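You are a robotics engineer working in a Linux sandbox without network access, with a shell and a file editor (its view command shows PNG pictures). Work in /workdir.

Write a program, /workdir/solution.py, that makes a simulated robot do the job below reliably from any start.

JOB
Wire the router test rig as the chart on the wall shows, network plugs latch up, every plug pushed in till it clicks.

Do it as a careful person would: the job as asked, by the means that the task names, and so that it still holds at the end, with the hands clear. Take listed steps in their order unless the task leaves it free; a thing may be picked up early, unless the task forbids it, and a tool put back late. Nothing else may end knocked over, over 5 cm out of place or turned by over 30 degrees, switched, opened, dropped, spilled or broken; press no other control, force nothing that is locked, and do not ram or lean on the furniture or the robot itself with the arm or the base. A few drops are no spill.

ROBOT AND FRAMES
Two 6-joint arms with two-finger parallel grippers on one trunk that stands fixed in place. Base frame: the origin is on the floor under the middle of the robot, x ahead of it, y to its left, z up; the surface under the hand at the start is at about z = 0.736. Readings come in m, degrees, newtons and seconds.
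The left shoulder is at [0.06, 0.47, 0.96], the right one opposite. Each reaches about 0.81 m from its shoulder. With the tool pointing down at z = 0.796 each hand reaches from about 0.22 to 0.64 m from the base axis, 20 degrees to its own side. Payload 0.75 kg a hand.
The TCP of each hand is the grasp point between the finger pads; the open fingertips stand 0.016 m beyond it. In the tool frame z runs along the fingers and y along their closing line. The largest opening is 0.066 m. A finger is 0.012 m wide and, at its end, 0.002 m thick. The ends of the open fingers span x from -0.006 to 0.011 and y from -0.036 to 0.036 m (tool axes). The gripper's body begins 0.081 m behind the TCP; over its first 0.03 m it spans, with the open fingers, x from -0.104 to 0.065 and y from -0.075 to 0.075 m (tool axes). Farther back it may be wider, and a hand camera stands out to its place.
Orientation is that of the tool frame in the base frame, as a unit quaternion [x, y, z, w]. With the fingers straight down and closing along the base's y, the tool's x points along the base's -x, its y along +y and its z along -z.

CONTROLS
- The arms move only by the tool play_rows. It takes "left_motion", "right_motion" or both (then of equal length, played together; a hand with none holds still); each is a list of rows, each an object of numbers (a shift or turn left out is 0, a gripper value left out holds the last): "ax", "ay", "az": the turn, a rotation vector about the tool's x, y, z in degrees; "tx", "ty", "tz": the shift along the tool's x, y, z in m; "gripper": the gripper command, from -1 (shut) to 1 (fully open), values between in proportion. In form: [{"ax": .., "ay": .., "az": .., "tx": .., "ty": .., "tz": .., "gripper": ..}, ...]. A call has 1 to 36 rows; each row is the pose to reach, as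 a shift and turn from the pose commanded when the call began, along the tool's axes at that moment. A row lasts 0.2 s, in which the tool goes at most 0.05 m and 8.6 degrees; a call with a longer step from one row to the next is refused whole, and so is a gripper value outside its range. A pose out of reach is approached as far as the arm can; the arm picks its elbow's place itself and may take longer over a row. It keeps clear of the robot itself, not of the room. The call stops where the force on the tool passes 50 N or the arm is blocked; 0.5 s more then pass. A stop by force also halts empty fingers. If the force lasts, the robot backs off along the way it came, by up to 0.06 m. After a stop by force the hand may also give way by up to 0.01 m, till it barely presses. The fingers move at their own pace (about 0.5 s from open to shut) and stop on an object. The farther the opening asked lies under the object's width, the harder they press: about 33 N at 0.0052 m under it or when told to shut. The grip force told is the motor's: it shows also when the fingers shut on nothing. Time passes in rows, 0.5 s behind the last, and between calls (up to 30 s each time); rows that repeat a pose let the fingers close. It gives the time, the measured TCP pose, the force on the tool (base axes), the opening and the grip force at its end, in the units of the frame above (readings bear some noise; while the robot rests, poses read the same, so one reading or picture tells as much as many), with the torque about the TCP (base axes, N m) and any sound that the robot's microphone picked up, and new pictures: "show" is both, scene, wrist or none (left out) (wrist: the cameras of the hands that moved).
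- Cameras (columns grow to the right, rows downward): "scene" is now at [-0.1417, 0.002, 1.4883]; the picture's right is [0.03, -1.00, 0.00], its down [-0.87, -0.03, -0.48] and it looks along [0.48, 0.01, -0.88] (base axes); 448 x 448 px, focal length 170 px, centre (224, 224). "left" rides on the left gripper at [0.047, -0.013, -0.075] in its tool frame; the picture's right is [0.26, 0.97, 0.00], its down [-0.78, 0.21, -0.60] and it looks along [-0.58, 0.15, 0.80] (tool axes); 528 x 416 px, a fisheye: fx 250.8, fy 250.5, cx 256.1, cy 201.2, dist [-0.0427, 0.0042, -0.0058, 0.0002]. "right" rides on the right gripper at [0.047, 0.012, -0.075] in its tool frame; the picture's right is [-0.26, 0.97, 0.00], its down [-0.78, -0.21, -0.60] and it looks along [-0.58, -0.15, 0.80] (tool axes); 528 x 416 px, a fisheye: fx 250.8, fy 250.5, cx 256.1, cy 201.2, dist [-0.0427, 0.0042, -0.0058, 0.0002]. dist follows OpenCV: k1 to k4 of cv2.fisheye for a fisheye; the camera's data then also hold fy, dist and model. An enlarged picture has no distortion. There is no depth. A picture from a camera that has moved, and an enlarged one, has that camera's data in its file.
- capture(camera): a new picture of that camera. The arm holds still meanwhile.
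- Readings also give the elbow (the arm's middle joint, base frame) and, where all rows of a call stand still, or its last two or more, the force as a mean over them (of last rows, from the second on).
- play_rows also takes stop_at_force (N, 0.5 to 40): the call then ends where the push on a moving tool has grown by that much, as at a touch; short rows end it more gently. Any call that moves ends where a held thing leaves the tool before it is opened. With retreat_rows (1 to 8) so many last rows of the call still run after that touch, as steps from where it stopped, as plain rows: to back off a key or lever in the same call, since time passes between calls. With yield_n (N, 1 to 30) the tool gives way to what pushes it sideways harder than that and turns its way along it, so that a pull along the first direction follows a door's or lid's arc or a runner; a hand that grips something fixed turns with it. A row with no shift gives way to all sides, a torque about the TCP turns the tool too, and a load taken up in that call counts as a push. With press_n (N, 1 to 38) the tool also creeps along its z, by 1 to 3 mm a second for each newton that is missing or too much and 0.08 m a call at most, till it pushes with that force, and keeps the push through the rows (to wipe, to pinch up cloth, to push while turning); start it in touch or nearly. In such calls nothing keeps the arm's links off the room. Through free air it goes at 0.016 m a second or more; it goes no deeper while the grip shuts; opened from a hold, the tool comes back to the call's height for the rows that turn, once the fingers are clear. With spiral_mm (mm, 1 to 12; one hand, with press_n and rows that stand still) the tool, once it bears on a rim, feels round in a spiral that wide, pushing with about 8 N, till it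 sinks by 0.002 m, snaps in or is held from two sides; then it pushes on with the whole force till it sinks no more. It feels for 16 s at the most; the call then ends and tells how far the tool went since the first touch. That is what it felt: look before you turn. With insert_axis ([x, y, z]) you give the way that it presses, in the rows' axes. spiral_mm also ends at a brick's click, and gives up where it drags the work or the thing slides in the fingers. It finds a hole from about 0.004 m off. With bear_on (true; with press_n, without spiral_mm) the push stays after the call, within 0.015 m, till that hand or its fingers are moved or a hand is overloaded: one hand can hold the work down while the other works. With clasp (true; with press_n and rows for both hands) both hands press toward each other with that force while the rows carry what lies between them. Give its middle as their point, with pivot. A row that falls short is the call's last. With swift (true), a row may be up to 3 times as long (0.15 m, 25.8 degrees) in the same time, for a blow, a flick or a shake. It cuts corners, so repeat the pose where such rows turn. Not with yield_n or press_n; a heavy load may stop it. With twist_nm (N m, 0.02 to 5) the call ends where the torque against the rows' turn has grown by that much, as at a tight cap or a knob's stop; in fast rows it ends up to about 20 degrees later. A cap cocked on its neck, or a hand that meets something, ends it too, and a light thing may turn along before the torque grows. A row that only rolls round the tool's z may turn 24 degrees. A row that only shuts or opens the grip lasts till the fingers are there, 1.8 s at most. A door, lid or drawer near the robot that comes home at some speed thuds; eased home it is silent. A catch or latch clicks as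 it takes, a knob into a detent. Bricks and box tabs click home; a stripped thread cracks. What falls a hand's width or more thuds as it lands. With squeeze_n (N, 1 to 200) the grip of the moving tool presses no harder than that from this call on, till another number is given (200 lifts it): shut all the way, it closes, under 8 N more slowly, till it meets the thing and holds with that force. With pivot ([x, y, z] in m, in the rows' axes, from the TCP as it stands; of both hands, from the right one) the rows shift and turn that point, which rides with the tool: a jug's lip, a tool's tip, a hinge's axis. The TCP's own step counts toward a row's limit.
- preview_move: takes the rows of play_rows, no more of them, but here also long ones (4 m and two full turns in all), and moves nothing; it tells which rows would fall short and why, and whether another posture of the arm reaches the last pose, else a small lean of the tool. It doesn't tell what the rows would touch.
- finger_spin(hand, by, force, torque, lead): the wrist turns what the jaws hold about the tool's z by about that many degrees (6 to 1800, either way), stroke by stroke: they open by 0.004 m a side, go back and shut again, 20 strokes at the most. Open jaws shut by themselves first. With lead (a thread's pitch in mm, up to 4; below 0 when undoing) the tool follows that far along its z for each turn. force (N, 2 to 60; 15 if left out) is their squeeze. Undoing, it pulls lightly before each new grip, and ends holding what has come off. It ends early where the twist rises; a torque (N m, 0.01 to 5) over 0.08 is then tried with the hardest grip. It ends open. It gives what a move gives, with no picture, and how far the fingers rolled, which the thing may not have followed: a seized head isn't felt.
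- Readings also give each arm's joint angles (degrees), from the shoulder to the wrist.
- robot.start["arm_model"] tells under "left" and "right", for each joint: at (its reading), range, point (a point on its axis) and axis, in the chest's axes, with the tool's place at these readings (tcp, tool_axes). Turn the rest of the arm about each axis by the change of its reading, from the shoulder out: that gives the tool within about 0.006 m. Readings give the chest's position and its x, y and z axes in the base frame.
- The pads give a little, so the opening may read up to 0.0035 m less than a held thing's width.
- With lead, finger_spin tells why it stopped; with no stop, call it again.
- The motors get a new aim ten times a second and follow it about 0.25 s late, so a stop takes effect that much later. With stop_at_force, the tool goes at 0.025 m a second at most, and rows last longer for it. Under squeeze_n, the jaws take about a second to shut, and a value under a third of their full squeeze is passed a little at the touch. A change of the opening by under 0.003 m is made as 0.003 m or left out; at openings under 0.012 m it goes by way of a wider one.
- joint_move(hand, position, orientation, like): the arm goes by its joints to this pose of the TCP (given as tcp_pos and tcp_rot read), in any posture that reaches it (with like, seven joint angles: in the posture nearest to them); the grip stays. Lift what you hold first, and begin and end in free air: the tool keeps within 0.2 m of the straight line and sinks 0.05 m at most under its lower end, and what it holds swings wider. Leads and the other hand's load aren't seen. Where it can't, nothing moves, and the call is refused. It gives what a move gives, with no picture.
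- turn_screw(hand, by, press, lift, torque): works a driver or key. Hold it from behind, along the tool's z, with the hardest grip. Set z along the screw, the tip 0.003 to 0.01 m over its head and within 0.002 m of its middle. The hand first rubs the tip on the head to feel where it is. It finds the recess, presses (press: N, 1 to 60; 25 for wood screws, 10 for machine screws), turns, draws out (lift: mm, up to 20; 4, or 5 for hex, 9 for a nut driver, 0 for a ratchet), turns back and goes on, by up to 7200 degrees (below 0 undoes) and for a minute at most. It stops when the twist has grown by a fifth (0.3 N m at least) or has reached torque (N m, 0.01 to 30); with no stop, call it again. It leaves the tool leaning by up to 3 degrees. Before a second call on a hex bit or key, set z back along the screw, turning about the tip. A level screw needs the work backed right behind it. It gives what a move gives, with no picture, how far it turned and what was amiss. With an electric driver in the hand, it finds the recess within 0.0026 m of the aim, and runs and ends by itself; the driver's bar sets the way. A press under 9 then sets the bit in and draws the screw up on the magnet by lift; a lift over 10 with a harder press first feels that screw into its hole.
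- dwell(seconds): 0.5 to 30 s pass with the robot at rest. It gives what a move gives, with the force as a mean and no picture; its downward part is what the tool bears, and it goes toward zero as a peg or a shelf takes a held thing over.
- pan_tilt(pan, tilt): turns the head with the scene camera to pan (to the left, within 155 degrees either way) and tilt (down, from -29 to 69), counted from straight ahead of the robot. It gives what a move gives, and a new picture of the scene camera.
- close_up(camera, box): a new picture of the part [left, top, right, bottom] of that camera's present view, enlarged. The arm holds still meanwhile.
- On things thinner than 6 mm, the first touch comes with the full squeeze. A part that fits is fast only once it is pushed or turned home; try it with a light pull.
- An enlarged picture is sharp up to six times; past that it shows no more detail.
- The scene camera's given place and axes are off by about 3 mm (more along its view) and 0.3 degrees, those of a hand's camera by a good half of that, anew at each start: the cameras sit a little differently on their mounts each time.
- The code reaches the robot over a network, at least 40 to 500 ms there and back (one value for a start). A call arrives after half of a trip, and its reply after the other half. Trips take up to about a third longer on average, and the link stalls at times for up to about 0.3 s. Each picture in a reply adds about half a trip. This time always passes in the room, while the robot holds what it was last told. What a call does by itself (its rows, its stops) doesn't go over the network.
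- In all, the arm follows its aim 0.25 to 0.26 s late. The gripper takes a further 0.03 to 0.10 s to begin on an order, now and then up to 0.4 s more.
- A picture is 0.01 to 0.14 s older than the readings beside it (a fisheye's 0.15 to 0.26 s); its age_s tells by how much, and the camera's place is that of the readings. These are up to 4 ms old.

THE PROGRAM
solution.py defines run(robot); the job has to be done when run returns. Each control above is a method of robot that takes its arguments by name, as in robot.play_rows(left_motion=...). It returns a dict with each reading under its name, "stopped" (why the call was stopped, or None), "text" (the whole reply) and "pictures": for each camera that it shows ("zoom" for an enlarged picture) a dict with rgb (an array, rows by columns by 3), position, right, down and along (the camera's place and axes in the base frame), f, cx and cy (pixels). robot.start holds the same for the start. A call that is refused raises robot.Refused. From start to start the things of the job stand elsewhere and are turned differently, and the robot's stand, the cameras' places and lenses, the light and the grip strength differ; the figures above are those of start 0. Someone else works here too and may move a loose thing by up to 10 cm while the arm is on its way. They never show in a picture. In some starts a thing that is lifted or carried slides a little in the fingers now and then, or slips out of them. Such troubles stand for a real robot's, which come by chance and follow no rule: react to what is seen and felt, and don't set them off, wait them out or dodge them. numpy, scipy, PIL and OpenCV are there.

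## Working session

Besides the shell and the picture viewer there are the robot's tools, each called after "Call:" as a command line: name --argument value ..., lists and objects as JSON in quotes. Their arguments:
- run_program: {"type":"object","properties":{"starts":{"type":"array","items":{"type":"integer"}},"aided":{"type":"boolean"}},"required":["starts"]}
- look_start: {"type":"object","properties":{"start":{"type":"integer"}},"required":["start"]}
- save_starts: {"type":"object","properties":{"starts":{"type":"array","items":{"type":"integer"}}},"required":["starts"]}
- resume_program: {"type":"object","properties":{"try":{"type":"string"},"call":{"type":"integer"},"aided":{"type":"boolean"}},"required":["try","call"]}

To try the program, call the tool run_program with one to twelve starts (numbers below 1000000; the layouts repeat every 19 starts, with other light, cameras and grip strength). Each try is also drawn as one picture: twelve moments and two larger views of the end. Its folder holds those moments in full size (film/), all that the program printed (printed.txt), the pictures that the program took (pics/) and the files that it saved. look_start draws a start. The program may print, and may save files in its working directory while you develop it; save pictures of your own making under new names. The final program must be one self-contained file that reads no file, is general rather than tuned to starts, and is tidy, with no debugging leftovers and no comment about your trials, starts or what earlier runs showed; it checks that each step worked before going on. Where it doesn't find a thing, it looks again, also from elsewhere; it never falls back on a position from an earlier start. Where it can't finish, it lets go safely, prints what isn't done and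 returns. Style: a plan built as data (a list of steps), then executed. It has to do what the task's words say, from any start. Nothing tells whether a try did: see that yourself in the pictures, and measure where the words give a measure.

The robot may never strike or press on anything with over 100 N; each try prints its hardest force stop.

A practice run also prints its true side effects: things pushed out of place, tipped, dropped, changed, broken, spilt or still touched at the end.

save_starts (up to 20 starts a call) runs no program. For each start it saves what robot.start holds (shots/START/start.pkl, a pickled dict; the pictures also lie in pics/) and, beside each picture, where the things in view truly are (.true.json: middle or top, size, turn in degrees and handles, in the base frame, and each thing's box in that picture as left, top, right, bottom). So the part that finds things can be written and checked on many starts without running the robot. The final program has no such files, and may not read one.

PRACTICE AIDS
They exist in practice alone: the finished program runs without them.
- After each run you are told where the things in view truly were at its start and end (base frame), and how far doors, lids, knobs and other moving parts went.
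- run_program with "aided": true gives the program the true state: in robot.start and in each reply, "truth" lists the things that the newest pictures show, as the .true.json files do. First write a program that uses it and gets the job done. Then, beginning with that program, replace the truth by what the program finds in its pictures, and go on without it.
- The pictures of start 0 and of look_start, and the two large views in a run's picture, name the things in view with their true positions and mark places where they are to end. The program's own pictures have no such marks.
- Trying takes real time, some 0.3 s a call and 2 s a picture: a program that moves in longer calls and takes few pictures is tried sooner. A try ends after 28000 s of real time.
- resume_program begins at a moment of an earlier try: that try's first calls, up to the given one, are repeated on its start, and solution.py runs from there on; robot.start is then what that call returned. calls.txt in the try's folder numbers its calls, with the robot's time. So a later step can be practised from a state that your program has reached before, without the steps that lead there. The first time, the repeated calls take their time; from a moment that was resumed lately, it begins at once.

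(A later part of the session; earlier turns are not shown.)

```bash
cd /workdir && cat src/b_rig.py src/d_plug.py src/e_hand.py
```

```text
# ---------------------------------------------------------------- the rig

@dataclass(frozen=True)
class Device:
    left: float
    right: float
    height: float
    shade: float


@dataclass(frozen=True)
class Socket:
    name: str
    kind: str
    y: float
    device: int

    @property
    def centre(self):
        return np.array([0.0, self.y, SOCKET_HEIGHT])


SOCKET_HEIGHT = 28 * MM
DEVICES = (Device(0.310, 0.226, 0.060, 0.85), Device(0.216, 0.066, 0.056, 0.9),
           Device(0.056, -0.056, 0.072, 0.2), Device(-0.066, -0.216, 0.056, 0.28),
           Device(-0.226, -0.310, 0.110, 0.42))
SOCKETS = (Socket("modem LAN", "network", 0.2870, 0), Socket("modem 9 V", "power", 0.2490, 0),
           Socket("router WAN", "network", 0.1930, 1), Socket("router LAN 1", "network", 0.1590, 1),
           Socket("router LAN 2", "network", 0.1250, 1), Socket("router 12 V", "power", 0.0890, 1),
           Socket("power unit 9 V", "power", 0.0360, 2), Socket("power unit 12 V", "power", 0.0, 2),
           Socket("power unit 5 V", "power", -0.0360, 2), Socket("switch 5 V", "power", -0.0890, 3),
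           Socket("switch 1", "network", -0.1250, 3), Socket("switch 2", "network", -0.1590, 3),
           Socket("switch 3", "network", -0.1930, 3), Socket("disk station LAN", "network", -0.2680, 4))
LABEL_HEIGHT = 44.5 * MM
NETWORK_MOUTH = (6.6 * MM, 4.8 * MM)
POWER_MOUTH = 3.3 * MM
MOUTH_RIM = 0.6 * MM
BENCH_GUESS = 0.736


def outside_mouth(socket, points):
    """How far points of the front face lie outside a socket's mouth."""
    off = np.abs(points[..., 1:] - socket.centre[1:])
    if socket.kind == "power":
        return np.linalg.norm(off, axis=-1) - POWER_MOUTH
    return (off - NETWORK_MOUTH).max(-1)


def drawn_front(points, step):
    """The brightness that the devices' fronts are expected to have at these points."""
    image = np.full(points.shape[:2], 0.3, np.float32)
    for device in DEVICES:
        image[(points[..., 1] < device.left) & (points[..., 1] > device.right)] = device.shade
    for socket in SOCKETS:
        out = outside_mouth(socket, points)
        for edge, shade in ((MOUTH_RIM, 0.5), (0.0, 0.14)):
            image += np.clip(0.5 + (edge - out) / step, 0, 1).astype(np.float32) * (shade - image)
    return np.log(image)


def match(image, template):
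    return peak(cv2.matchTemplate(image.astype(np.float32), template.astype(np.float32), cv2.TM_CCOEFF_NORMED))


def rough_rig(views):
    """Searches the bench for the row of sockets; gives the rig's frame in the base frame."""
    step, best = 1.5 * MM, (-1.0, None)
    front = grid([0, 0, SOCKET_HEIGHT - 4 * MM], -Y, -Z, (0.62, 0.028), step)
    template = blur(drawn_front(front, step), 1.0)
    template = template - 0.8 * blur(template, 6)
    middle = np.array([0.48, 0.06, BENCH_GUESS + SOCKET_HEIGHT - 4 * MM])
    level = blur(log_grey(mosaic(views, grid(middle, -Y, -X, (1.1, 0.6), MM))[0]), 0.8)
    for yaw in np.radians(np.arange(-20, 20.1, 0.5)):
        ahead, left = heading(yaw), heading(yaw + np.pi / 2)
        off = grid(np.zeros(3), -left, -0.82 * ahead, (1.0, 0.3), step).astype(np.float32) / MM
        image = cv2.remap(level, 550 - off[..., 1], 300 - off[..., 0], cv2.INTER_LINEAR)
        score, place = match(image - 0.8 * blur(image, 6), template)
        if score > best[0]:
            origin = middle - step * (place[0] * left + place[1] * 0.82 * ahead)
            best = score, Pose(turn(yaw * Z), np.array([origin[0], origin[1], BENCH_GUESS]))
    return best


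def socket_sightings(views, reach):
    """Where each socket shows in views that are placed in the rig's frame."""
    step, sightings = 0.4 * MM, []
    for socket in SOCKETS:
        size = np.array([22, 17] if socket.kind == "network" else [15, 15]) * MM
        template = drawn_front(grid(socket.centre, -Y, -Z, size, step), step)
        template = cv2.GaussianBlur(template, (0, 0), sigmaX=1.1, sigmaY=1.6)
        for view in views:
            colours, inside = view.sample(grid(socket.centre, -Y, -Z, size + 2 * reach, step))
            score, place = match(log_grey(colours), template)
            if inside.all() and score > 0.55:
                sightings.append((socket, view, view.project(socket.centre - step * np.array([0, *place]))))
    return sightings


def find_rig(views):
    """The rig's frame in the base frame as the head camera has it, or None."""
    score, rig = rough_rig(views)
    if score < 0.4:
        return None
    for reach in (9 * MM, 3 * MM):
        sightings = socket_sightings([view.seen_from(rig.inverse() @ view.pose) for view in views], reach)

        def misses(q):
            moved = Pose(np.eye(3), np.zeros(3)).nudged(q)
            off = [view.project(moved(socket.centre)) - seen for socket, view, seen in sightings]
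            return np.r_[np.ravel(off) / 0.3, q[2] / 0.02, q[3] / 0.003, q[4] / 0.0001]

        if len({socket for socket, _, _ in sightings}) < 9:
            return None
        fit = least_squares(misses, np.zeros(6), loss="soft_l1", x_scale=0.01)
        rig = rig @ Pose(np.eye(3), np.zeros(3)).nudged(fit.x)
    return rig if np.median(np.abs(fit.fun)) < 2 else None


# ---------------------------------------------------------------- the plugs' shapes

def section(back, half_width, half_height=None, corner=None):
    """A rounded rectangle (a circle if only the width is given) across a plug; sizes in mm."""
    half_height, corner = (half_width, half_width) if half_height is None else (half_height, corner)
    c, s = (f(np.radians(np.arange(7.5, 360, 15))) for f in (np.cos, np.sin))
    return MM * np.c_[np.full(len(c), -back), np.sign(c) * (half_width - corner) + corner * c,
                      np.sign(s) * (half_height - corner) + corner * s]


@dataclass(frozen=True)
class Shape:
    """A plug in its own frame: origin at its tip, x the way that it goes in, z toward the latch."""
    head: float
    length: float
    width: float
    height: float
    grip: float
    neck: float
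    latch: bool
    parts: tuple


def solid(*sections):
    return np.vstack([section(*sizes) for sizes in sections])


LATCH = MM * np.array([[-back, y, z] for back, z in ((14.2, 6.1), (20.9, 7.1), (20.9, 6.1)) for y in (-2.03, 2.03)])
SHAPES = {
    "network": Shape(13 * MM, 45 * MM, 14 * MM, 12 * MM, 25 * MM, 45 * MM, True, (
        ("head", solid((0, 5.0, 3.25, 0.01), (1, 5.86, 4.06, 0.01), (13.05, 5.86, 4.06, 0.01))),
        ("body", solid((13.05, 7, 6.08, 1.6), (33, 7, 6.08, 1.6), (40, 4.2, 4.28, 1.5))),
        ("body", solid((40, 4.2, 4.28, 1.5), (45, 3.55, 3.62, 1.5))),
        ("latch", LATCH))),
    "power": Shape(9 * MM, 41.5 * MM, 11 * MM, 11 * MM, 21.5 * MM, 41 * MM, False, (
        ("head", solid((0, 1.68), (1.6, 2.75), (9.1, 2.75))),
        ("body", solid((9.1, 5.58), (31.3, 5.58), (34.3, 3.8))),
        ("body", solid((34.3, 3.8), (41.5, 3.0))))),
}


@dataclass
class Outline:
    """Points of a plug, in its frame, where a view shows edges; their normals in the picture."""
    points: np.ndarray
    normals: np.ndarray
    materials: np.ndarray

    def only(self, keep):
        return Outline(self.points[keep], self.normals[keep], self.materials[keep])


def outline(shape, view, pose, spacing=0.6 * MM):
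    from_behind = pose.local(view.pose.p)[0] < -shape.head
    from_above = pose.local(view.pose.p)[2] > shape.height
    hulls = []
    for material, vertices in shape.parts:
        if material != "latch" or from_above:
            pixels = view.project(pose(vertices))
            order = cv2.convexHull(pixels.astype(np.float32), returnPoints=False)[:, 0]
            normals = unit((pixels[np.roll(order, -1)] - pixels[order]) @ [[0, -1], [1, 0]] + 1e-12)
            hulls.append((material, vertices[order], pixels[order], normals))
    rank = {"latch": 2, "body": from_behind, "head": not from_behind}
    found = []
    for material, corners, own, normals in hulls:
        sides = np.roll(corners, -1, 0) - corners
        ends = np.r_[0, np.cumsum(np.linalg.norm(sides, axis=1))]
        along = np.arange(spacing / 3, ends[-1], spacing)
        side = np.searchsorted(ends, along) - 1
        points = corners[side] + unit(sides[side]) * (along - ends[side])[:, None]
        pixels, keep = view.project(pose(points)), np.ones(len(points), bool)
        for other, _, rim, outward in hulls:
            if rim is not own and rank[other] >= rank[material]:
                keep &= ((pixels[:, None] - rim) * outward).sum(-1).max(1) > 1.5
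        found.append((points[keep], normals[side][keep], np.full(keep.sum(), material)))
    return Outline(*map(np.concatenate, zip(*found)))


class Edges:
    """The edges in a view. Changes of hue count for more than changes of light."""

    def __init__(self, view):
        self.view = view
        root = blur(16 * np.sqrt(view.rgb + 4), 0.8)
        self.colours = root - 0.6 * root.mean(-1, keepdims=True)

    def pixels_per_metre(self, pose):
        return self.view.focal[0] / np.linalg.norm(self.view.pose.p - pose.p)

    def across(self, pixels, normals, reach):
        """The offset of the likeliest edge along each normal, and its strength."""
        offsets = np.arange(-reach - 1.5, reach + 1.6, 0.5)
        places = pixels[:, None] + offsets[:, None] * normals[:, None]
        beside = normals[:, None] @ [[0, 1], [-1, 0]]
        profile = sum(cv2.remap(self.colours, (places + k * beside).astype(np.float32), None, cv2.INTER_LINEAR,
                                borderMode=cv2.BORDER_REPLICATE) for k in (-1.5, 0, 1.5)) / 3
        strength, offsets = np.linalg.norm(profile[:, 4:] - profile[:, :-4], axis=-1), offsets[2:-2]
        before, here, after = strength[:, :-2], strength[:, 1:-1], strength[:, 2:]
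        crest = np.sqrt(here) * (here >= np.maximum(before, after)) * np.exp(-0.5 * (offsets[1:-1] / reach) ** 2)
        best = np.arange(len(pixels)), np.argmax(crest, 1)
        fraction = 0.25 * (before - after)[best] / np.minimum((before - 2 * here + after)[best], -1e-6)
        return offsets[1:-1][best[1]] + np.clip(fraction, -0.25, 0.25), here[best] * (crest[best] > 0)

    def search(self, shape, edge, pose, sixes, sigma):
        """How well the outline lies on edges after each of these moves of the plug."""
        smooth = blur(self.colours, sigma)
        dx, dy = (cv2.Sobel(smooth, cv2.CV_32F, *order) * sigma / 3 for order in ((1, 0), (0, 1)))
        tensor = np.dstack([(dx * dx).sum(-1), (dx * dy).sum(-1), (dy * dy).sum(-1)])
        middle = -shape.grip * X
        points = (edge.points - middle) @ turn(-sixes[:, 3:]) + (middle + sixes[:, None, :3])
        xx, xy, yy = np.moveaxis(self.view.sample(pose(points), tensor)[0], -1, 0)
        nx, ny = edge.normals.T
        normal = np.maximum(xx * nx * nx + 2 * xy * nx * ny + yy * ny * ny, 0)
        contrast = np.maximum(np.sqrt(normal) - np.sqrt(np.maximum(xx + yy - normal, 0)), 0)
        return (contrast / (contrast + 12)).mean(1)


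def about_grip(shape, six):
    """A move of a plug in its own frame: a shift, and a turn about the place where it is held."""
    middle = -shape.grip * X
    return IDENTITY.shifted(middle).nudged(six) @ IDENTITY.shifted(-middle)


def fit_plug(edges, shape, expected, doubt, start=None, hidden=None):
    """Lays the plug's outline on the edges. Gives its pose and the share of the outline that fits.

    doubt tells how far the pose may lie from the expected one, hidden which points can't be seen.
    """
    view, scale = edges.view, edges.pixels_per_metre(expected)
    six = np.zeros(6) if start is None else np.array(start, float)
    for reach in np.maximum(np.array([1.6, 1.2, 0.8, 0.5, 0.35, 0.3]) * MM * scale, 1.5):
        pose = expected @ about_grip(shape, six)
        edge = outline(shape, view, pose)
        keep = view.shows(view.project(pose(edge.points)), 4)
        edge = edge.only(keep if hidden is None else keep & ~hidden(pose(edge.points)))
        if len(edge.points) < 30:
            return pose, 0.0
        pixels = view.project(pose(edge.points))
        offsets, strength = edges.across(pixels, edge.normals, reach)
        weights, noise = np.clip(strength / 8 - 0.25, 0, 1), max(0.5, reach / 3)

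        def misses(scaled):
            moved = view.project((expected @ about_grip(shape, scaled * doubt))(edge.points))
            return (((moved - pixels) * edge.normals).sum(1) - offsets) / noise

        for _ in range(4):
            scaled = six / doubt
            miss = misses(scaled)
            slopes = np.array([(misses(scaled + 1e-3 * step) - miss) / 1e-3 for step in np.eye(6)])
            weighted = slopes * 0.3 * weights / (1 + miss ** 2)
            six = six - doubt * np.linalg.solve(weighted @ slopes.T + np.eye(6), weighted @ miss + scaled)
    fitting = (np.abs(misses(six / doubt)) * noise < max(0.8, 0.15 * MM * scale)) & (strength > 3.5)
    return expected @ about_grip(shape, six), float(fitting.mean())


def find_plug(view, shape, expected, spans, doubt, hidden=None):
    """Searches within spans (three shifts, three turns) round the expected pose, then fits."""
    edges = Edges(view)
    edge = outline(shape, view, expected, 1.2 * MM)
    if hidden is not None:
        edge = edge.only(~hidden(expected(edge.points)))
    steps = [1.2 * MM] * 3 + [0.07] * 3
    sixes = np.array(list(itertools.product(*(np.arange(-round(span / step), round(span / step) + 1) * step
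                                              for span, step in zip(spans, steps)))))
    scores = edges.search(shape, edge, expected, sixes, max(0.7, 0.4 * MM * edges.pixels_per_metre(expected)))
    fits = []
    for _ in range(3):
        best = sixes[np.argmax(scores)]
        fits.append(fit_plug(edges, shape, expected, doubt, best, hidden))
        scores[np.abs((sixes - best) / steps).max(1) < 1.5] = -1
    return max(fits, key=lambda fit: fit[1])


# ---------------------------------------------------------------- moving a hand

FULL_OPENING = 66 * MM


def tool_axes(yaw, tilt, roll=0.0):
    """The fingers point down and by tilt toward the heading yaw."""
    return turn(yaw * Z) @ turn(roll * X) @ turn((np.pi - tilt) * Y)


def between(a, b, share):
    return Pose(turn(share * rotvec(b.R @ a.R.T)) @ a.R, a.p + share * (b.p - a.p))


class Trouble(Exception):
    """A step didn't go as planned."""


class Link:
    """The robot with its latest readings and all that it has heard."""

    def __init__(self, robot):
        self.robot, self.readings, self.sounds = robot, robot.start, ""

    def call(self, control, **arguments):
        try:
            reply = getattr(self.robot, control)(**arguments)
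        except self.robot.Refused as refusal:
            raise Trouble(f"the robot refused: {refusal}") from refusal
        if "clock" in reply:
            self.readings = reply
            self.sounds += str(reply.get("heard") or "")
        return reply


class Hand:
    """Moves one hand to true poses in the rig's frame, allowing for its joints' sag and friction."""

    def __init__(self, link, name, calibration):
        self.link, self.name, self.calibration = link, name, calibration
        self.chain, self.side = calibration.chains[name], 1 if name == "left" else -1
        self.aim, self.bias, self.trust = self.q, np.zeros(6), np.zeros(6)
        self.eye = None
        self.rest = Pose(tool_axes(0, 0), np.array([0.22, 0.48 * self.side, 1.1]))
        self.ease = self.chain.solve(Pose(tool_axes(0, 0.3), np.array([0.35, 0.25 * self.side, 0.87])), self.q)

    def reading(self, key):
        return np.array(self.link.readings[f"{self.name}_{key}"])

    @property
    def read_pose(self):
        return Pose(Rotation.from_quat(self.reading("tcp_rot")).as_matrix(), self.reading("tcp_pos"))

    @property
    def q(self):
        coarse = np.radians(self.reading("joint angles"))[JOINTS]
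        fine = self.chain.solve(self.read_pose, coarse) if abs(coarse[4]) > 0.1 else None
        return coarse if fine is None else fine

    @property
    def pose(self):
        return self.calibration.true_pose(self.name, self.q, self.read_pose)

    @property
    def gap(self):
        return float(self.reading("finger_gap"))

    def joints_for(self, pose, near):
        """The joints' readings at which the tool truly has this pose, or None."""
        errors = self.calibration.joint_errors(self.name, near)
        true = self.chain.solve(self.calibration.rig @ pose, near + errors)
        return None if true is None else true - self.calibration.joint_errors(self.name, true - errors)

    def lead(self, q, way):
        """How far the motors' aim has to be ahead of joints that move this way."""
        weight = self.chain.weights(q[None])[0]
        sag = np.array([0, 0.71 - 0.245 * weight[1], -0.45, -0.18, -0.1, 0.05])
        friction = np.array([0.23, 0.25 + 0.055 * weight[1], 0.3, 0, 0, 0])
        return np.radians(sag + friction * way) + self.bias

    def strain(self, poses):
        """How near these poses, taken in turn, bring the arm to its limits: 0 is at ease, over 1 is too far."""
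        q, worst, wrist = self.ease, 0.0, self.chain.tool.local(self.chain.points[4])
        if any(np.linalg.norm(self.calibration.rig(pose(wrist)) - self.chain.points[1]) > 0.62 for pose in poses):
            return np.inf
        for pose in poses:
            start = self.calibration.true_pose(self.name, q, self.chain.forward(q))
            count = int(np.linalg.norm(rotvec(pose.R @ start.R.T)) / 0.7) + 1
            for share in np.arange(1, count + 1) / count:
                q = self.joints_for(between(start, pose, share), q)
                if q is None:
                    return np.inf
                points = self.chain.spread(q[None])[3][0]
                spare = min((q - self.chain.limits[:, 0]).min(), (self.chain.limits[:, 1] - q).min())
                worst = max(worst, (np.linalg.norm(points[4] - points[1]) - 0.54) / 0.04,
                            (0.45 - q[4]) / 0.25, (0.25 - spare) / 0.17)
        return worst

    def play(self, aims, opening=None, **options):
        """Plays rows of motor aims."""
        for first in range(0, len(aims), 36):
            start, rows = self.chain.forward(self.aim), []
            for aim in aims[first:first + 36]:
                step = start.inverse() @ self.chain.forward(aim)
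                row = dict(zip(("tx", "ty", "tz", "ax", "ay", "az"), np.r_[step.p, np.degrees(rotvec(step.R))].tolist()))
                rows.append(row if opening is None else {**row, "gripper": 2 * opening / FULL_OPENING - 1})
            reply = self.link.call("play_rows", **{f"{self.name}_motion": rows}, **options)
            self.aim = aim
            if reply["stopped"] or "press_n" in options:
                self.bias, self.trust = np.zeros(6), np.zeros(6)
                self.aim = self.q + self.lead(self.q, 0)
                break
        return reply

    def follow(self, path, free=True, **options):
        """Leads the joints along a path of readings. In free air the lead is learnt on the way."""
        start = self.q
        moves = np.diff([start, *path], axis=0)
        ways = np.sign(moves) * (np.abs(moves) * len(path) > 0.0005)
        aims = [q + self.lead(q, way) for q, way in zip(path, ways)]
        easing = np.linspace(self.aim, aims[0], int(np.abs(aims[0] - self.aim)[:3].max() / 0.04) + 2)[1:-1]
        reply = self.play([*easing, *aims, aims[-1]], **options)
        dev_follow(self, start, path, ways)  # DEV
        if free and not reply["stopped"]:
            slid = (self.q - start) * ways[-1] > 0.001
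            slid[3:] = True
            self.trust = self.trust / (1 + np.abs(self.q - start).max() / 0.1)
            self.bias += slid * (path[-1] - self.q) / (1.2 + self.trust)
            self.trust = np.minimum(self.trust + slid, 2.0)
        return reply

    def go(self, *poses, step=30 * MM, **options):
        """Goes in straight lines through these poses."""
        start, path = self.pose, [self.q]
        for pose in poses:
            count = int(np.ceil(max(np.linalg.norm(pose.p - start.p) / step,
                                    np.linalg.norm(rotvec(pose.R @ start.R.T)) / 0.09, 1e-9)))
            for share in np.arange(1, count + 1) / count:
                path.append(self.joints_for(between(start, pose, share), path[-1]))
                if path[-1] is None:
                    raise Trouble(f"the {self.name} hand can't reach there")
            start = pose
        stopped = self.follow(path[1:], **options)["stopped"]
        if stopped:
            raise Trouble(f"the {self.name} hand was stopped: {stopped}")

    def settle(self, pose, within):
        """Corrects the tool's place till it is this near the pose."""
        for _ in range(3):
            if np.linalg.norm(self.pose.p - pose.p) > within:
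                self.go(pose)

    def grip(self, opening):
        return self.play([self.aim] * 4, opening)

    def swing_to_rest(self):
        """Goes by the joints to the place of rest, out of the head camera's view."""
        self.link.call("joint_move", hand=self.name, position=self.rest.p.tolist(),
                       orientation=Rotation.from_matrix(self.rest.R).as_quat().tolist())
        self.aim, self.bias, self.trust = self.chain.solve(self.rest, self.q), np.zeros(6), np.zeros(6)

    def look(self):
        """A picture of the hand's camera, placed in the rig's frame."""
        picture = self.link.call("capture", camera=self.name)["pictures"][self.name]
        view = self.calibration.true_view(self.name, self.q, picture)
        self.eye = view.seen_from(self.pose.inverse() @ view.pose)
        return view

    def look_closely(self, at, half_width):
        """An enlarged picture round a point."""
        view = self.eye.seen_from(self.pose @ self.eye.pose)
        half = int(np.clip(half_width / np.linalg.norm(view.pose.p - at) * view.focal[0], 45, 150))
        middle = np.clip(view.project(at), half, np.array(view.rgb.shape[1::-1]) - half).astype(int)
        box = [*(middle - half).tolist(), *(middle + half).tolist()]
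        picture = self.link.call("close_up", camera=self.name, box=box)["pictures"]["zoom"]
        return self.calibration.true_view(self.name, self.q, picture)
```

```bash
cd /workdir && cat src/f_bench.py src/h_trace.py src/g_chart.py
```

```text
# ---------------------------------------------------------------- the leads on the bench

COLOURS = ("blue", "green", "yellow", "black")


def kind_of(colour):
    return "power" if colour == "black" else "network"


def yaw_of(pose):
    return np.arctan2(pose.R[1, 0], pose.R[0, 0])


def roll_of(pose):
    return np.arctan2(pose.R[2, 1], pose.R[2, 2])


def lying(place, way):
    """The level pose at this place that heads this way."""
    return Pose(turn(np.arctan2(way[1], way[0]) * Z), place)


def ramp(values, low, high):
    return np.clip((values - low) / (high - low), 0, 1).astype(np.float32)


def disc(diameter):
    return cv2.getStructuringElement(cv2.MORPH_ELLIPSE, (diameter, diameter))


def within_devices(points, margin=0.0):
    return ((points[..., 0] > -margin) & (points[..., 1] < DEVICES[0].left + margin)
            & (points[..., 1] > DEVICES[-1].right - margin))


@dataclass(eq=False)
class Plug:
    """score tells how well it is seen (0: its place is only guessed), home that it is fully in its socket."""
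    colour: str
    pose: Pose
    score: float = 1.0
    socket: Socket = None
    home: bool = False

    @property
    def shape(self):
        return SHAPES[kind_of(self.colour)]

    @property
    def middle(self):
        return self.pose(-self.shape.length / 2 * X)

    @property
    def pinch(self):
        return self.pose(-self.shape.grip * X)

    @property
    def collar(self):
        return self.pose(-self.shape.length * X)


class Bench:
    """Maps of what lies on the bench, from the head camera's views, in cells of a millimetre."""
    LEVEL = 4 * MM

    def __init__(self, views):
        self.views = views
        self.points = grid([-0.14, 0.03, self.LEVEL], -Y, -X, (0.96, 0.42), MM)
        self.rgb, seen = mosaic(views, self.points)
        logs = np.log(blur(self.rgb, 0.6) + 8)
        red, green, blue = np.moveaxis(logs, -1, 0)
        middle = seen & (np.abs(self.points[..., :2] - [-0.09, 0.0]) < [0.07, 0.3]).all(-1)
        off = logs - np.median(logs[middle], 0)
        hue = np.linalg.norm(off - off.mean(-1, keepdims=True), axis=-1)
        wood = seen & (hue < 0.17) & (np.abs(off.mean(-1)) < 0.55) & ~within_devices(self.points)
        weight = cv2.erode(wood.astype(np.float32), disc(5))
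        ground = (blur(logs * weight[..., None], 10) + 1e-3 * np.median(logs[middle], 0)) / (blur(weight, 10) + 1e-3)[..., None]
        over = logs - ground
        self.working_area = (self.points[..., 1] > -0.33) & (self.points[..., 1] < 0.41)
        self.hidden = cv2.morphologyEx((~wood).astype(np.uint8), cv2.MORPH_OPEN, disc(31)) > 0
        self.maps = {"blue": ramp(blue - np.maximum(red, green), 0.1, 0.35),
                     "green": ramp(green - np.maximum(red, blue), 0.1, 0.35),
                     "yellow": ramp(over[..., :2].min(-1) - 0.6 * over[..., 2], 0.07, 0.25) * (over[..., 0] > -0.15)}
        coloured = np.maximum(self.maps["blue"], self.maps["green"])
        warmth, wood_warmth = (np.exp(image[..., 0]) - 1.15 * np.exp(image[..., 2]) for image in (logs, ground))
        dull = ramp(1 - warmth / np.maximum(wood_warmth, 10), 0.65, 0.9) * (1 - cv2.dilate(coloured, disc(5)))
        self.maps["grey"] = ramp(over[..., 2] - over[..., 0], 0.15, 0.4) * ramp(over[..., 2], 0.0, 0.25) * (1 - coloured)
        dark = ramp(ground.max(-1) - logs.max(-1), 0.45, 0.95) * (1 - coloured)
        self.maps["black"] = np.maximum(dark, dull * ramp(over[..., 1], 0.1, -0.15)) * ~self.hidden
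        self.maps["black"] *= cv2.erode(seen.astype(np.uint8), disc(5))

    def cells(self, points):
        """Where points at any height show in the maps: column and row."""
        eye = self.views[0].pose.p
        flat = eye + (points - eye) * ((self.LEVEL - eye[2]) / (points[..., 2:] - eye[2]))
        return ((self.points[0, 0] - flat)[..., 1::-1] / MM).astype(np.float32)

    def at(self, image, points):
        cells = self.cells(np.asarray(points))
        return ndimage.map_coordinates(image, [cells[..., 1], cells[..., 0]], order=1, mode="nearest")

    def places(self, cells, heights):
        """The points at these heights that show in these cells."""
        eye, flat = self.views[0].pose.p, self.points[0, 0] - MM * np.c_[cells[:, ::-1], np.zeros(len(cells))]
        return eye + (flat - eye) * (np.reshape(heights, (-1, 1)) - eye[2]) / (self.LEVEL - eye[2])

    def hangs_in(self, plug, socket):
        """Whether a plug that was taken to lie on the bench must rather be up in this socket."""
        tip = self.places(self.cells(plug.pose.p)[None], SOCKET_HEIGHT)[0]
        return plug.score > 0 and plug.pose.p[0] > 5 * MM and abs(tip[1] - socket.y) < 5 * MM

    def silhouette(self, plug):
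        mask = np.zeros(self.hidden.shape, np.uint8)
        for _, vertices in plug.shape.parts:
            cv2.fillConvexPoly(mask, cv2.convexHull(np.rint(self.cells(plug.pose(vertices))).astype(np.int32)), 1)
        return cv2.dilate(mask, disc(5))

    def likeness(self, colour, pose):
        """How much the maps show a plug of this colour at this pose, up to 1."""
        shape = SHAPES[kind_of(colour)]

        def mean(name, backs, sides, up=0.0):
            return self.at(self.maps[name], pose([[-b * MM, s * MM, up] for b in backs for s in sides])).mean()

        top = shape.height / 3
        if colour == "black":
            body = mean(colour, range(11, 32, 2), (-3.5, 0, 3.5))
            ends = mean(colour, range(34, 46, 3), (0,)) - 0.5 * mean(colour, (-7, -5, -3), (0,))
            ends -= 0.7 * mean(colour, (1, 4), (-5.5, 5.5)) + 0.4 * mean(colour, (38, 42), (-7, 7))
        else:
            body = mean(colour, range(23, 36, 3), (-4, 0, 4), top)
            ends = mean("grey", (2, 5, 8), (-3, 0, 3), top) - mean(colour, (2, 5, 8), (-3, 0, 3), top)
        beside = min(mean(colour, range(14, 32, 4), (side * (shape.width / 2 / MM + 5),)) for side in (-1, 1))
        return 0.55 * body + 0.45 * ends - 0.4 * beside

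    def candidates(self, colour, count):
        """Rough poses of plug-sized patches of a colour."""
        shape, small = SHAPES[kind_of(colour)], cv2.resize(self.maps[colour], None, fx=0.5, fy=0.5, interpolation=cv2.INTER_AREA)
        kernel_points = grid(np.zeros(3), -Y, -X, (0.048, 0.048), 2 * MM)
        yaws, responses = np.arange(0, np.pi, np.pi / 18), []
        for yaw in yaws:
            along, across = np.abs(kernel_points @ heading(yaw)), np.abs(kernel_points @ heading(yaw + np.pi / 2))
            body = ramp(along, 13 * MM, 11 * MM) * ramp(across, shape.width / 2 + MM, shape.width / 2 - MM)
            beside = (along < 12 * MM) * (np.abs(across - shape.width / 2 - 4 * MM) < 2 * MM)
            responses.append(cv2.filter2D(small, -1, body / body.sum() - 0.35 * beside / beside.sum()))
        best, places = np.max(responses, 0), self.points[1::2, 1::2] + [0.5 * MM, 0.5 * MM, 0]
        best = best[:places.shape[0], :places.shape[1]] * ~within_devices(places, -8 * MM)
        for _ in range(count):
            row, column = np.unravel_index(np.argmax(best), best.shape)
            if best[row, column] < 0.35:
                return
            yaw = yaws[np.argmax([response[row, column] for response in responses])]
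            yield places[row, column] * [1, 1, 0] + shape.height / 2 * Z, yaw
            off = places - places[row, column]
            best[(np.abs(off @ heading(yaw)) < 16 * MM) & (np.abs(off @ heading(yaw + np.pi / 2)) < 6 * MM)] = 0

    def overlap(self, plug, other):
        """Whether two sightings are of one plug."""
        axes = [self.cells(p.pose(-np.linspace(10, 30, 11)[:, None] * MM * X)) for p in (plug, other)]
        return (KDTree(axes[1]).query(axes[0])[0] < 4.5).sum() >= 3

    def loose_plugs(self, colour, count, seated):
        """The likeliest plugs of a colour, besides those that sit in sockets."""
        shape, found = SHAPES[kind_of(colour)], []
        for place, yaw in self.candidates(colour, count + len(seated) + 4):
            view = min(self.views, key=lambda v: np.abs(v.project(place) - np.array(v.rgb.shape[1::-1]) / 2).max())
            fits = []
            for way in (yaw, yaw + np.pi):
                rough = Pose(turn(way * Z), place + (shape.head + 13 * MM) * heading(way))
                pose, share = find_plug(view, shape, rough, [5 * MM, 2.4 * MM, 0, 0, 0, 0.14],
                                        np.array([8 * MM, 5 * MM, 0.5 * MM, 0.01, 0.02, 0.2]))
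                fits.append(Plug(colour, pose, 0.65 * self.likeness(colour, pose) + 0.35 * share))
            found.append(max(fits, key=lambda plug: plug.score))
        plugs = []
        for plug in sorted(found, key=lambda plug: -plug.score):
            if plug.score > 0.45 and not any(self.overlap(plug, other) for other in plugs + seated):
                plugs.append(plug)
        return plugs[:count]


# ---------------------------------------------------------------- which plugs belong together

CABLES = {"blue": 220, "green": 220, "yellow": 340, "black": 308}  # lengths in mm, which is in cells
SAGS = {"power": ((0.12, 14), (0.3, 6), (0.6, 3)),  # how a cable may hang from a socket: slope, least height in mm
        "network": ((0.0, 3), (0.12, 3), (0.25, 3))}
RAISED_END = 14
CABLE_STEP = 4
BENDS = np.array([-0.36, -0.22, -0.1, 0.0, 0.1, 0.22, 0.36])


def cable_costs(bench, colour):
    """For each cell, how unlikely it is that a cable of this colour runs there."""
    shown = blur(bench.maps[colour], 1.1)
    own = 3.0 * (1 - ramp(shown / np.maximum(cv2.dilate(shown, disc(7)), 0.45), 0.15, 0.95)) ** 2
    others = np.max([bench.maps[name] for name in (*COLOURS, "grey") if name != colour], 0)
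    cost = np.minimum(own, 3.0 - 2.2 * cv2.dilate(others, disc(5)))
    depth = cv2.distanceTransform(cv2.dilate(bench.hidden.astype(np.uint8), disc(5)), cv2.DIST_L2, 3)
    cost = np.where(depth > 0, np.minimum(cost, 0.35 + 3 * ramp(depth, 70, 90)), cost)
    return np.pad(np.where(within_devices(bench.points, -4 * MM), 3.0, cost)[1:-1, 1:-1], 1, constant_values=9)


def follow_cable(bench, costs, plug, steps):
    """The likeliest courses of a plug's cable. For each step: places, directions, costs and forerunners."""
    place = bench.cells(plug.collar)[None]
    way = np.arctan2(*(place - bench.cells(plug.middle)).T[::-1])
    cost, trail, last = np.zeros(1), [], np.array(costs.shape[::-1]) - 1
    for _ in range(steps):
        before = np.repeat(np.arange(len(way)), len(BENDS))
        way, cost = (way[:, None] + BENDS).ravel(), (cost[:, None] + 5 * BENDS ** 2).ravel()
        place = place[before]
        for _ in range(2):
            place = place + CABLE_STEP / 2 * np.c_[np.cos(way), np.sin(way)]
            column, row = np.clip(np.rint(place).astype(int), 0, last).T
            cost = cost + costs[row, column] / 2
        size = np.where(bench.hidden[row, column], 4, 2)
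        kinds = (column // size * size * 1000 + row // size * size) * 100 + (way % (2 * np.pi) // (0.07 * size)).astype(int)
        order = np.argsort(cost)
        order = order[cost[order] < cost[order[0]] + 25]
        keep = order[np.sort(np.unique(kinds[order], return_index=True)[1])][:5000]
        place, way, cost = place[keep], way[keep], cost[keep]
        trail.append((place, way, cost, before[keep]))
    return trail


def course(trail, step, index):
    places = []
    for place, _, _, before in trail[step::-1]:
        places.append(place[index])
        index = before[index]
    return np.array(places[::-1])


def cable_from(bench, costs, plug, length):
    """The cells through which a plug's cable runs over its first millimetres."""
    trail = follow_cable(bench, costs, plug, length // CABLE_STEP + 3)
    return course(trail, len(trail) - 1, 0)[:-3]


def join(bench, trail, end, length):
    """The cost and the course of the best cable of this length that runs to the plug `end`, or to anywhere."""
    best = np.inf, 0, 0
    for step, (place, way, cost, _) in enumerate(trail):
        total = cost + 4 * np.log1p((((step + 1) * CABLE_STEP - length) / 14) ** 2)
        if end is not None:
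            collar = bench.cells(end.collar)
            inward = np.arctan2(*(bench.cells(end.middle) - collar)[::-1])
            total = total + ((place - collar) ** 2).sum(1) / 12 + 4 * wrap(way - inward) ** 2
        if abs(step * CABLE_STEP - length) < 50:
            best = min(best, (total.min(), step, total.argmin()))
    return best[0], course(trail, *best[1:])


def guess_mate(bench, plug):
    """A plug that isn't seen, put where the cable of this one seems to end."""
    length = CABLES[plug.colour] + RAISED_END * (plug.socket is not None)
    before, collar = bench.places(cable_from(bench, cable_costs(bench, plug.colour), plug, length)[[-4, -1]], bench.LEVEL)
    return Plug(plug.colour, lying(collar + plug.shape.length * unit(collar - before), collar - before), 0.0)


def disjoint(pairs, count):
    """All ways to choose so many pairs with no plug in two of them."""
    if count == 0:
        yield ()
        return
    for index, pair in enumerate(pairs):
        rest = [other for other in pairs[index + 1:] if not (set(pair) & set(other)) - {None}]
        yield from ((pair, *more) for more in disjoint(rest, count - 1))


def pair_up(bench, plugs, count, bonds):
    """Sorts look-alike plugs into so many leads.

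    bonds holds what earlier looks told for a pair. Gives, for each lead's pair of plugs (None for an
    end that isn't seen), by how much it beats all other readings of the picture.
    """
    colour = plugs[0].colour
    costs = cable_costs(bench, colour)
    rows, columns = np.nonzero((bench.maps[colour] > 0.6) & ~within_devices(bench.points, 5 * MM) & bench.working_area)
    ink = np.c_[columns, rows][::4]
    trails = {plug: follow_cable(bench, costs, plug, (CABLES[colour] + 50) // CABLE_STEP) for plug in plugs}
    worth = {}
    for pair in [*itertools.combinations(plugs, 2), *((plug, None) for plug in plugs)]:
        ends = [plug for plug in pair if plug is not None]
        length = CABLES[colour] + RAISED_END * sum(plug.socket is not None for plug in ends)
        cost, cable = min((join(bench, trails[a], b, length) for a, b in (pair, pair[::-1]) if a is not None),
                          key=lambda joined: joined[0])
        bodies = [bench.cells(plug.pose(-np.linspace(0, plug.shape.length, 12)[:, None] * X)) for plug in ends]
        covered = (KDTree(cable).query(ink)[0] < 5) | (KDTree(np.vstack(bodies)).query(ink)[0] < 8)
        cost += sum(25 * max(0.0, 0.9 - plug.score) for plug in ends) + 18 * (2 - len(ends))
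        worth[pair] = cost - bonds.get(frozenset(pair), 0.0), covered
    totals = {}
    for leads in disjoint(list(worth), min(count, len(plugs))):
        left_out = sum(plug.socket is not None and not any(plug in pair for pair in leads) for plug in plugs)
        totals[leads] = (sum(worth[pair][0] for pair in leads) + 1000 * left_out
                         - 0.1 * np.any([worth[pair][1] for pair in leads], 0).sum())
    best = min(totals, key=totals.get)
    return {pair: min((total for leads, total in totals.items() if pair not in leads), default=np.inf) - totals[best]
            for pair in best}


class Clutter:
    """All that lies on the bench or hangs over it from the sockets, as points with weights."""

    def __init__(self, bench, mates):
        self.bench = bench
        self.costs = {colour: cable_costs(bench, colour) for colour in {plug.colour for plug in mates}}
        self.maps = {name: ramp(image, 0.4, 0.8) * ~within_devices(bench.points, MM) for name, image in bench.maps.items()}
        hanging = [np.zeros((0, 3))]
        for plug, mate in mates.items():
            if plug.socket:
                cable = cable_from(bench, self.costs[plug.colour], plug, CABLES[plug.colour] // 2 + 16 * bool(mate.socket))
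                self._erase(self.maps, plug, cable)
                along = CABLE_STEP * MM * np.arange(1, len(cable) + 1)
                for slope, floor in SAGS[kind_of(plug.colour)]:
                    hanging.append(bench.places(cable, np.maximum(SOCKET_HEIGHT - slope * along, floor * MM)))
        self.hanging = np.vstack(hanging)

    def _erase(self, maps, plug, cable):
        own = self.bench.silhouette(plug)
        if len(cable):
            cv2.polylines(own, [np.rint([self.bench.cells(plug.collar), *cable]).astype(np.int32)], False, 1, 9)
        for name in (plug.colour, "grey", "black"):
            maps[name] = maps[name] * (1 - own)

    def around(self, plug, cable=(), within=np.inf):
        """Points and weights (areas in square centimetres) of all but a plug and a part of its cable."""
        maps = dict(self.maps)
        self._erase(maps, plug, cable)
        shown = np.max(list(maps.values()), 0)[::2, ::2]
        points = np.vstack([self.bench.points[::2, ::2][shown > 0.1], self.hanging])
        weights = np.r_[0.04 * shown[shown > 0.1], np.full(len(self.hanging), 0.1)]
        near = np.linalg.norm(points - plug.middle, axis=1) < within
        return points[near], weights[near]


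# ---------------------------------------------------------------- the chart

WALL = 0.2
CHART_MIDDLE = np.array([WALL, 0.0, 0.27])


@dataclass(frozen=True)
class Connection:
    colour: str
    sockets: tuple

    def __str__(self):
        return f"{self.colour} lead from {self.sockets[0].name} to {self.sockets[1].name}"


def drawn_chart(scale):
    """The lower part of the chart's row of boxes, round the middle of their lower edge."""
    points = grid(np.zeros(3), -Y, -Z, (0.64 * scale, 0.07 * scale), MM) / scale
    image = np.full(points.shape[:2], 0.9, np.float32)
    for device in DEVICES:
        image[(points[..., 1] < device.left) & (points[..., 1] > device.right) & (points[..., 2] > 0)] = device.shade
    for socket in SOCKETS:
        image[np.abs(points[..., 1:] - [socket.y, 20 * MM]).max(-1) < 8 * MM] = 0.15
    return np.log(blur(image, 1.0))


def ink_colour(ink):
    """The name of an ink, from the share of red, green and blue light that it gives back."""
    red, green, blue = np.log(ink + 0.05)
    tints = {"blue": blue - max(red, green), "green": green - max(red, blue), "yellow": min(red, green) - blue}
    colour = max(tints, key=tints.get)
    return colour if tints[colour] > 0.25 else "black"


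def read_chart(views):
    """The connections that the chart shows, or None where it can't be read."""
    rgb, _ = mosaic(views, grid(CHART_MIDDLE, -Y, -Z, (0.9, 0.45), MM))
    (score, place), scale = max(((match(log_grey(rgb), drawn_chart(scale)), scale) for scale in np.arange(0.7, 1.1, 0.007)),
                                key=lambda found: found[0][0])
    if score < 0.6:
        return None
    edge = CHART_MIDDLE - MM * np.array([0, *place])
    rgb, _ = mosaic(views, grid(edge - 0.08 * scale * Z, -Y, -Z, (0.64 * scale, 0.15 * scale), MM))
    light = blur(rgb, 0.6) / (blur(cv2.morphologyEx(blur(rgb, 1.0), cv2.MORPH_CLOSE, disc(15)), 3) + 1)
    inked = cv2.dilate((light.min(-1) < 0.62).astype(np.uint8), disc(5)) > 0
    columns = {socket: round(inked.shape[1] / 2 - socket.y * scale / MM) for socket in SOCKETS}
    guesses = []
    for a, b in itertools.combinations(SOCKETS, 2):
        left, right = columns[a], columns[b]
        for level in range(10, inked.shape[0] - 14):
            strokes = inked[:level, left], inked[level, left:right], inked[:level, right]
            beyond = (inked[level, left - 14:left - 7], inked[level, right + 7:right + 14],
                      inked[level + 7:level + 14, left], inked[level + 7:level + 14, right])
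            if a.kind == b.kind and strokes[1].mean() > 0.7:
                worth = min(s.mean() for s in strokes) - 0.5 * max(s.mean() for s in beyond)
                guesses.append((worth - 0.1 * light[level, left:right].min(-1).mean(), a, b, level))
    connections, taken = [], set()
    for worth, a, b, level in sorted(guesses, key=lambda guess: -guess[0]):
        if worth > 0.55 and not {a, b} & taken:
            taken |= {a, b}
            connections.append(Connection(ink_colour(np.median(light[level, columns[a]:columns[b]], 0)), (a, b)))
    wired = {socket for socket in SOCKETS if inked[2:16, columns[socket]].mean() > 0.7}
    fitting = all(kind_of(c.colour) == c.sockets[0].kind for c in connections)
    return connections if connections and fitting and wired == taken else None
```

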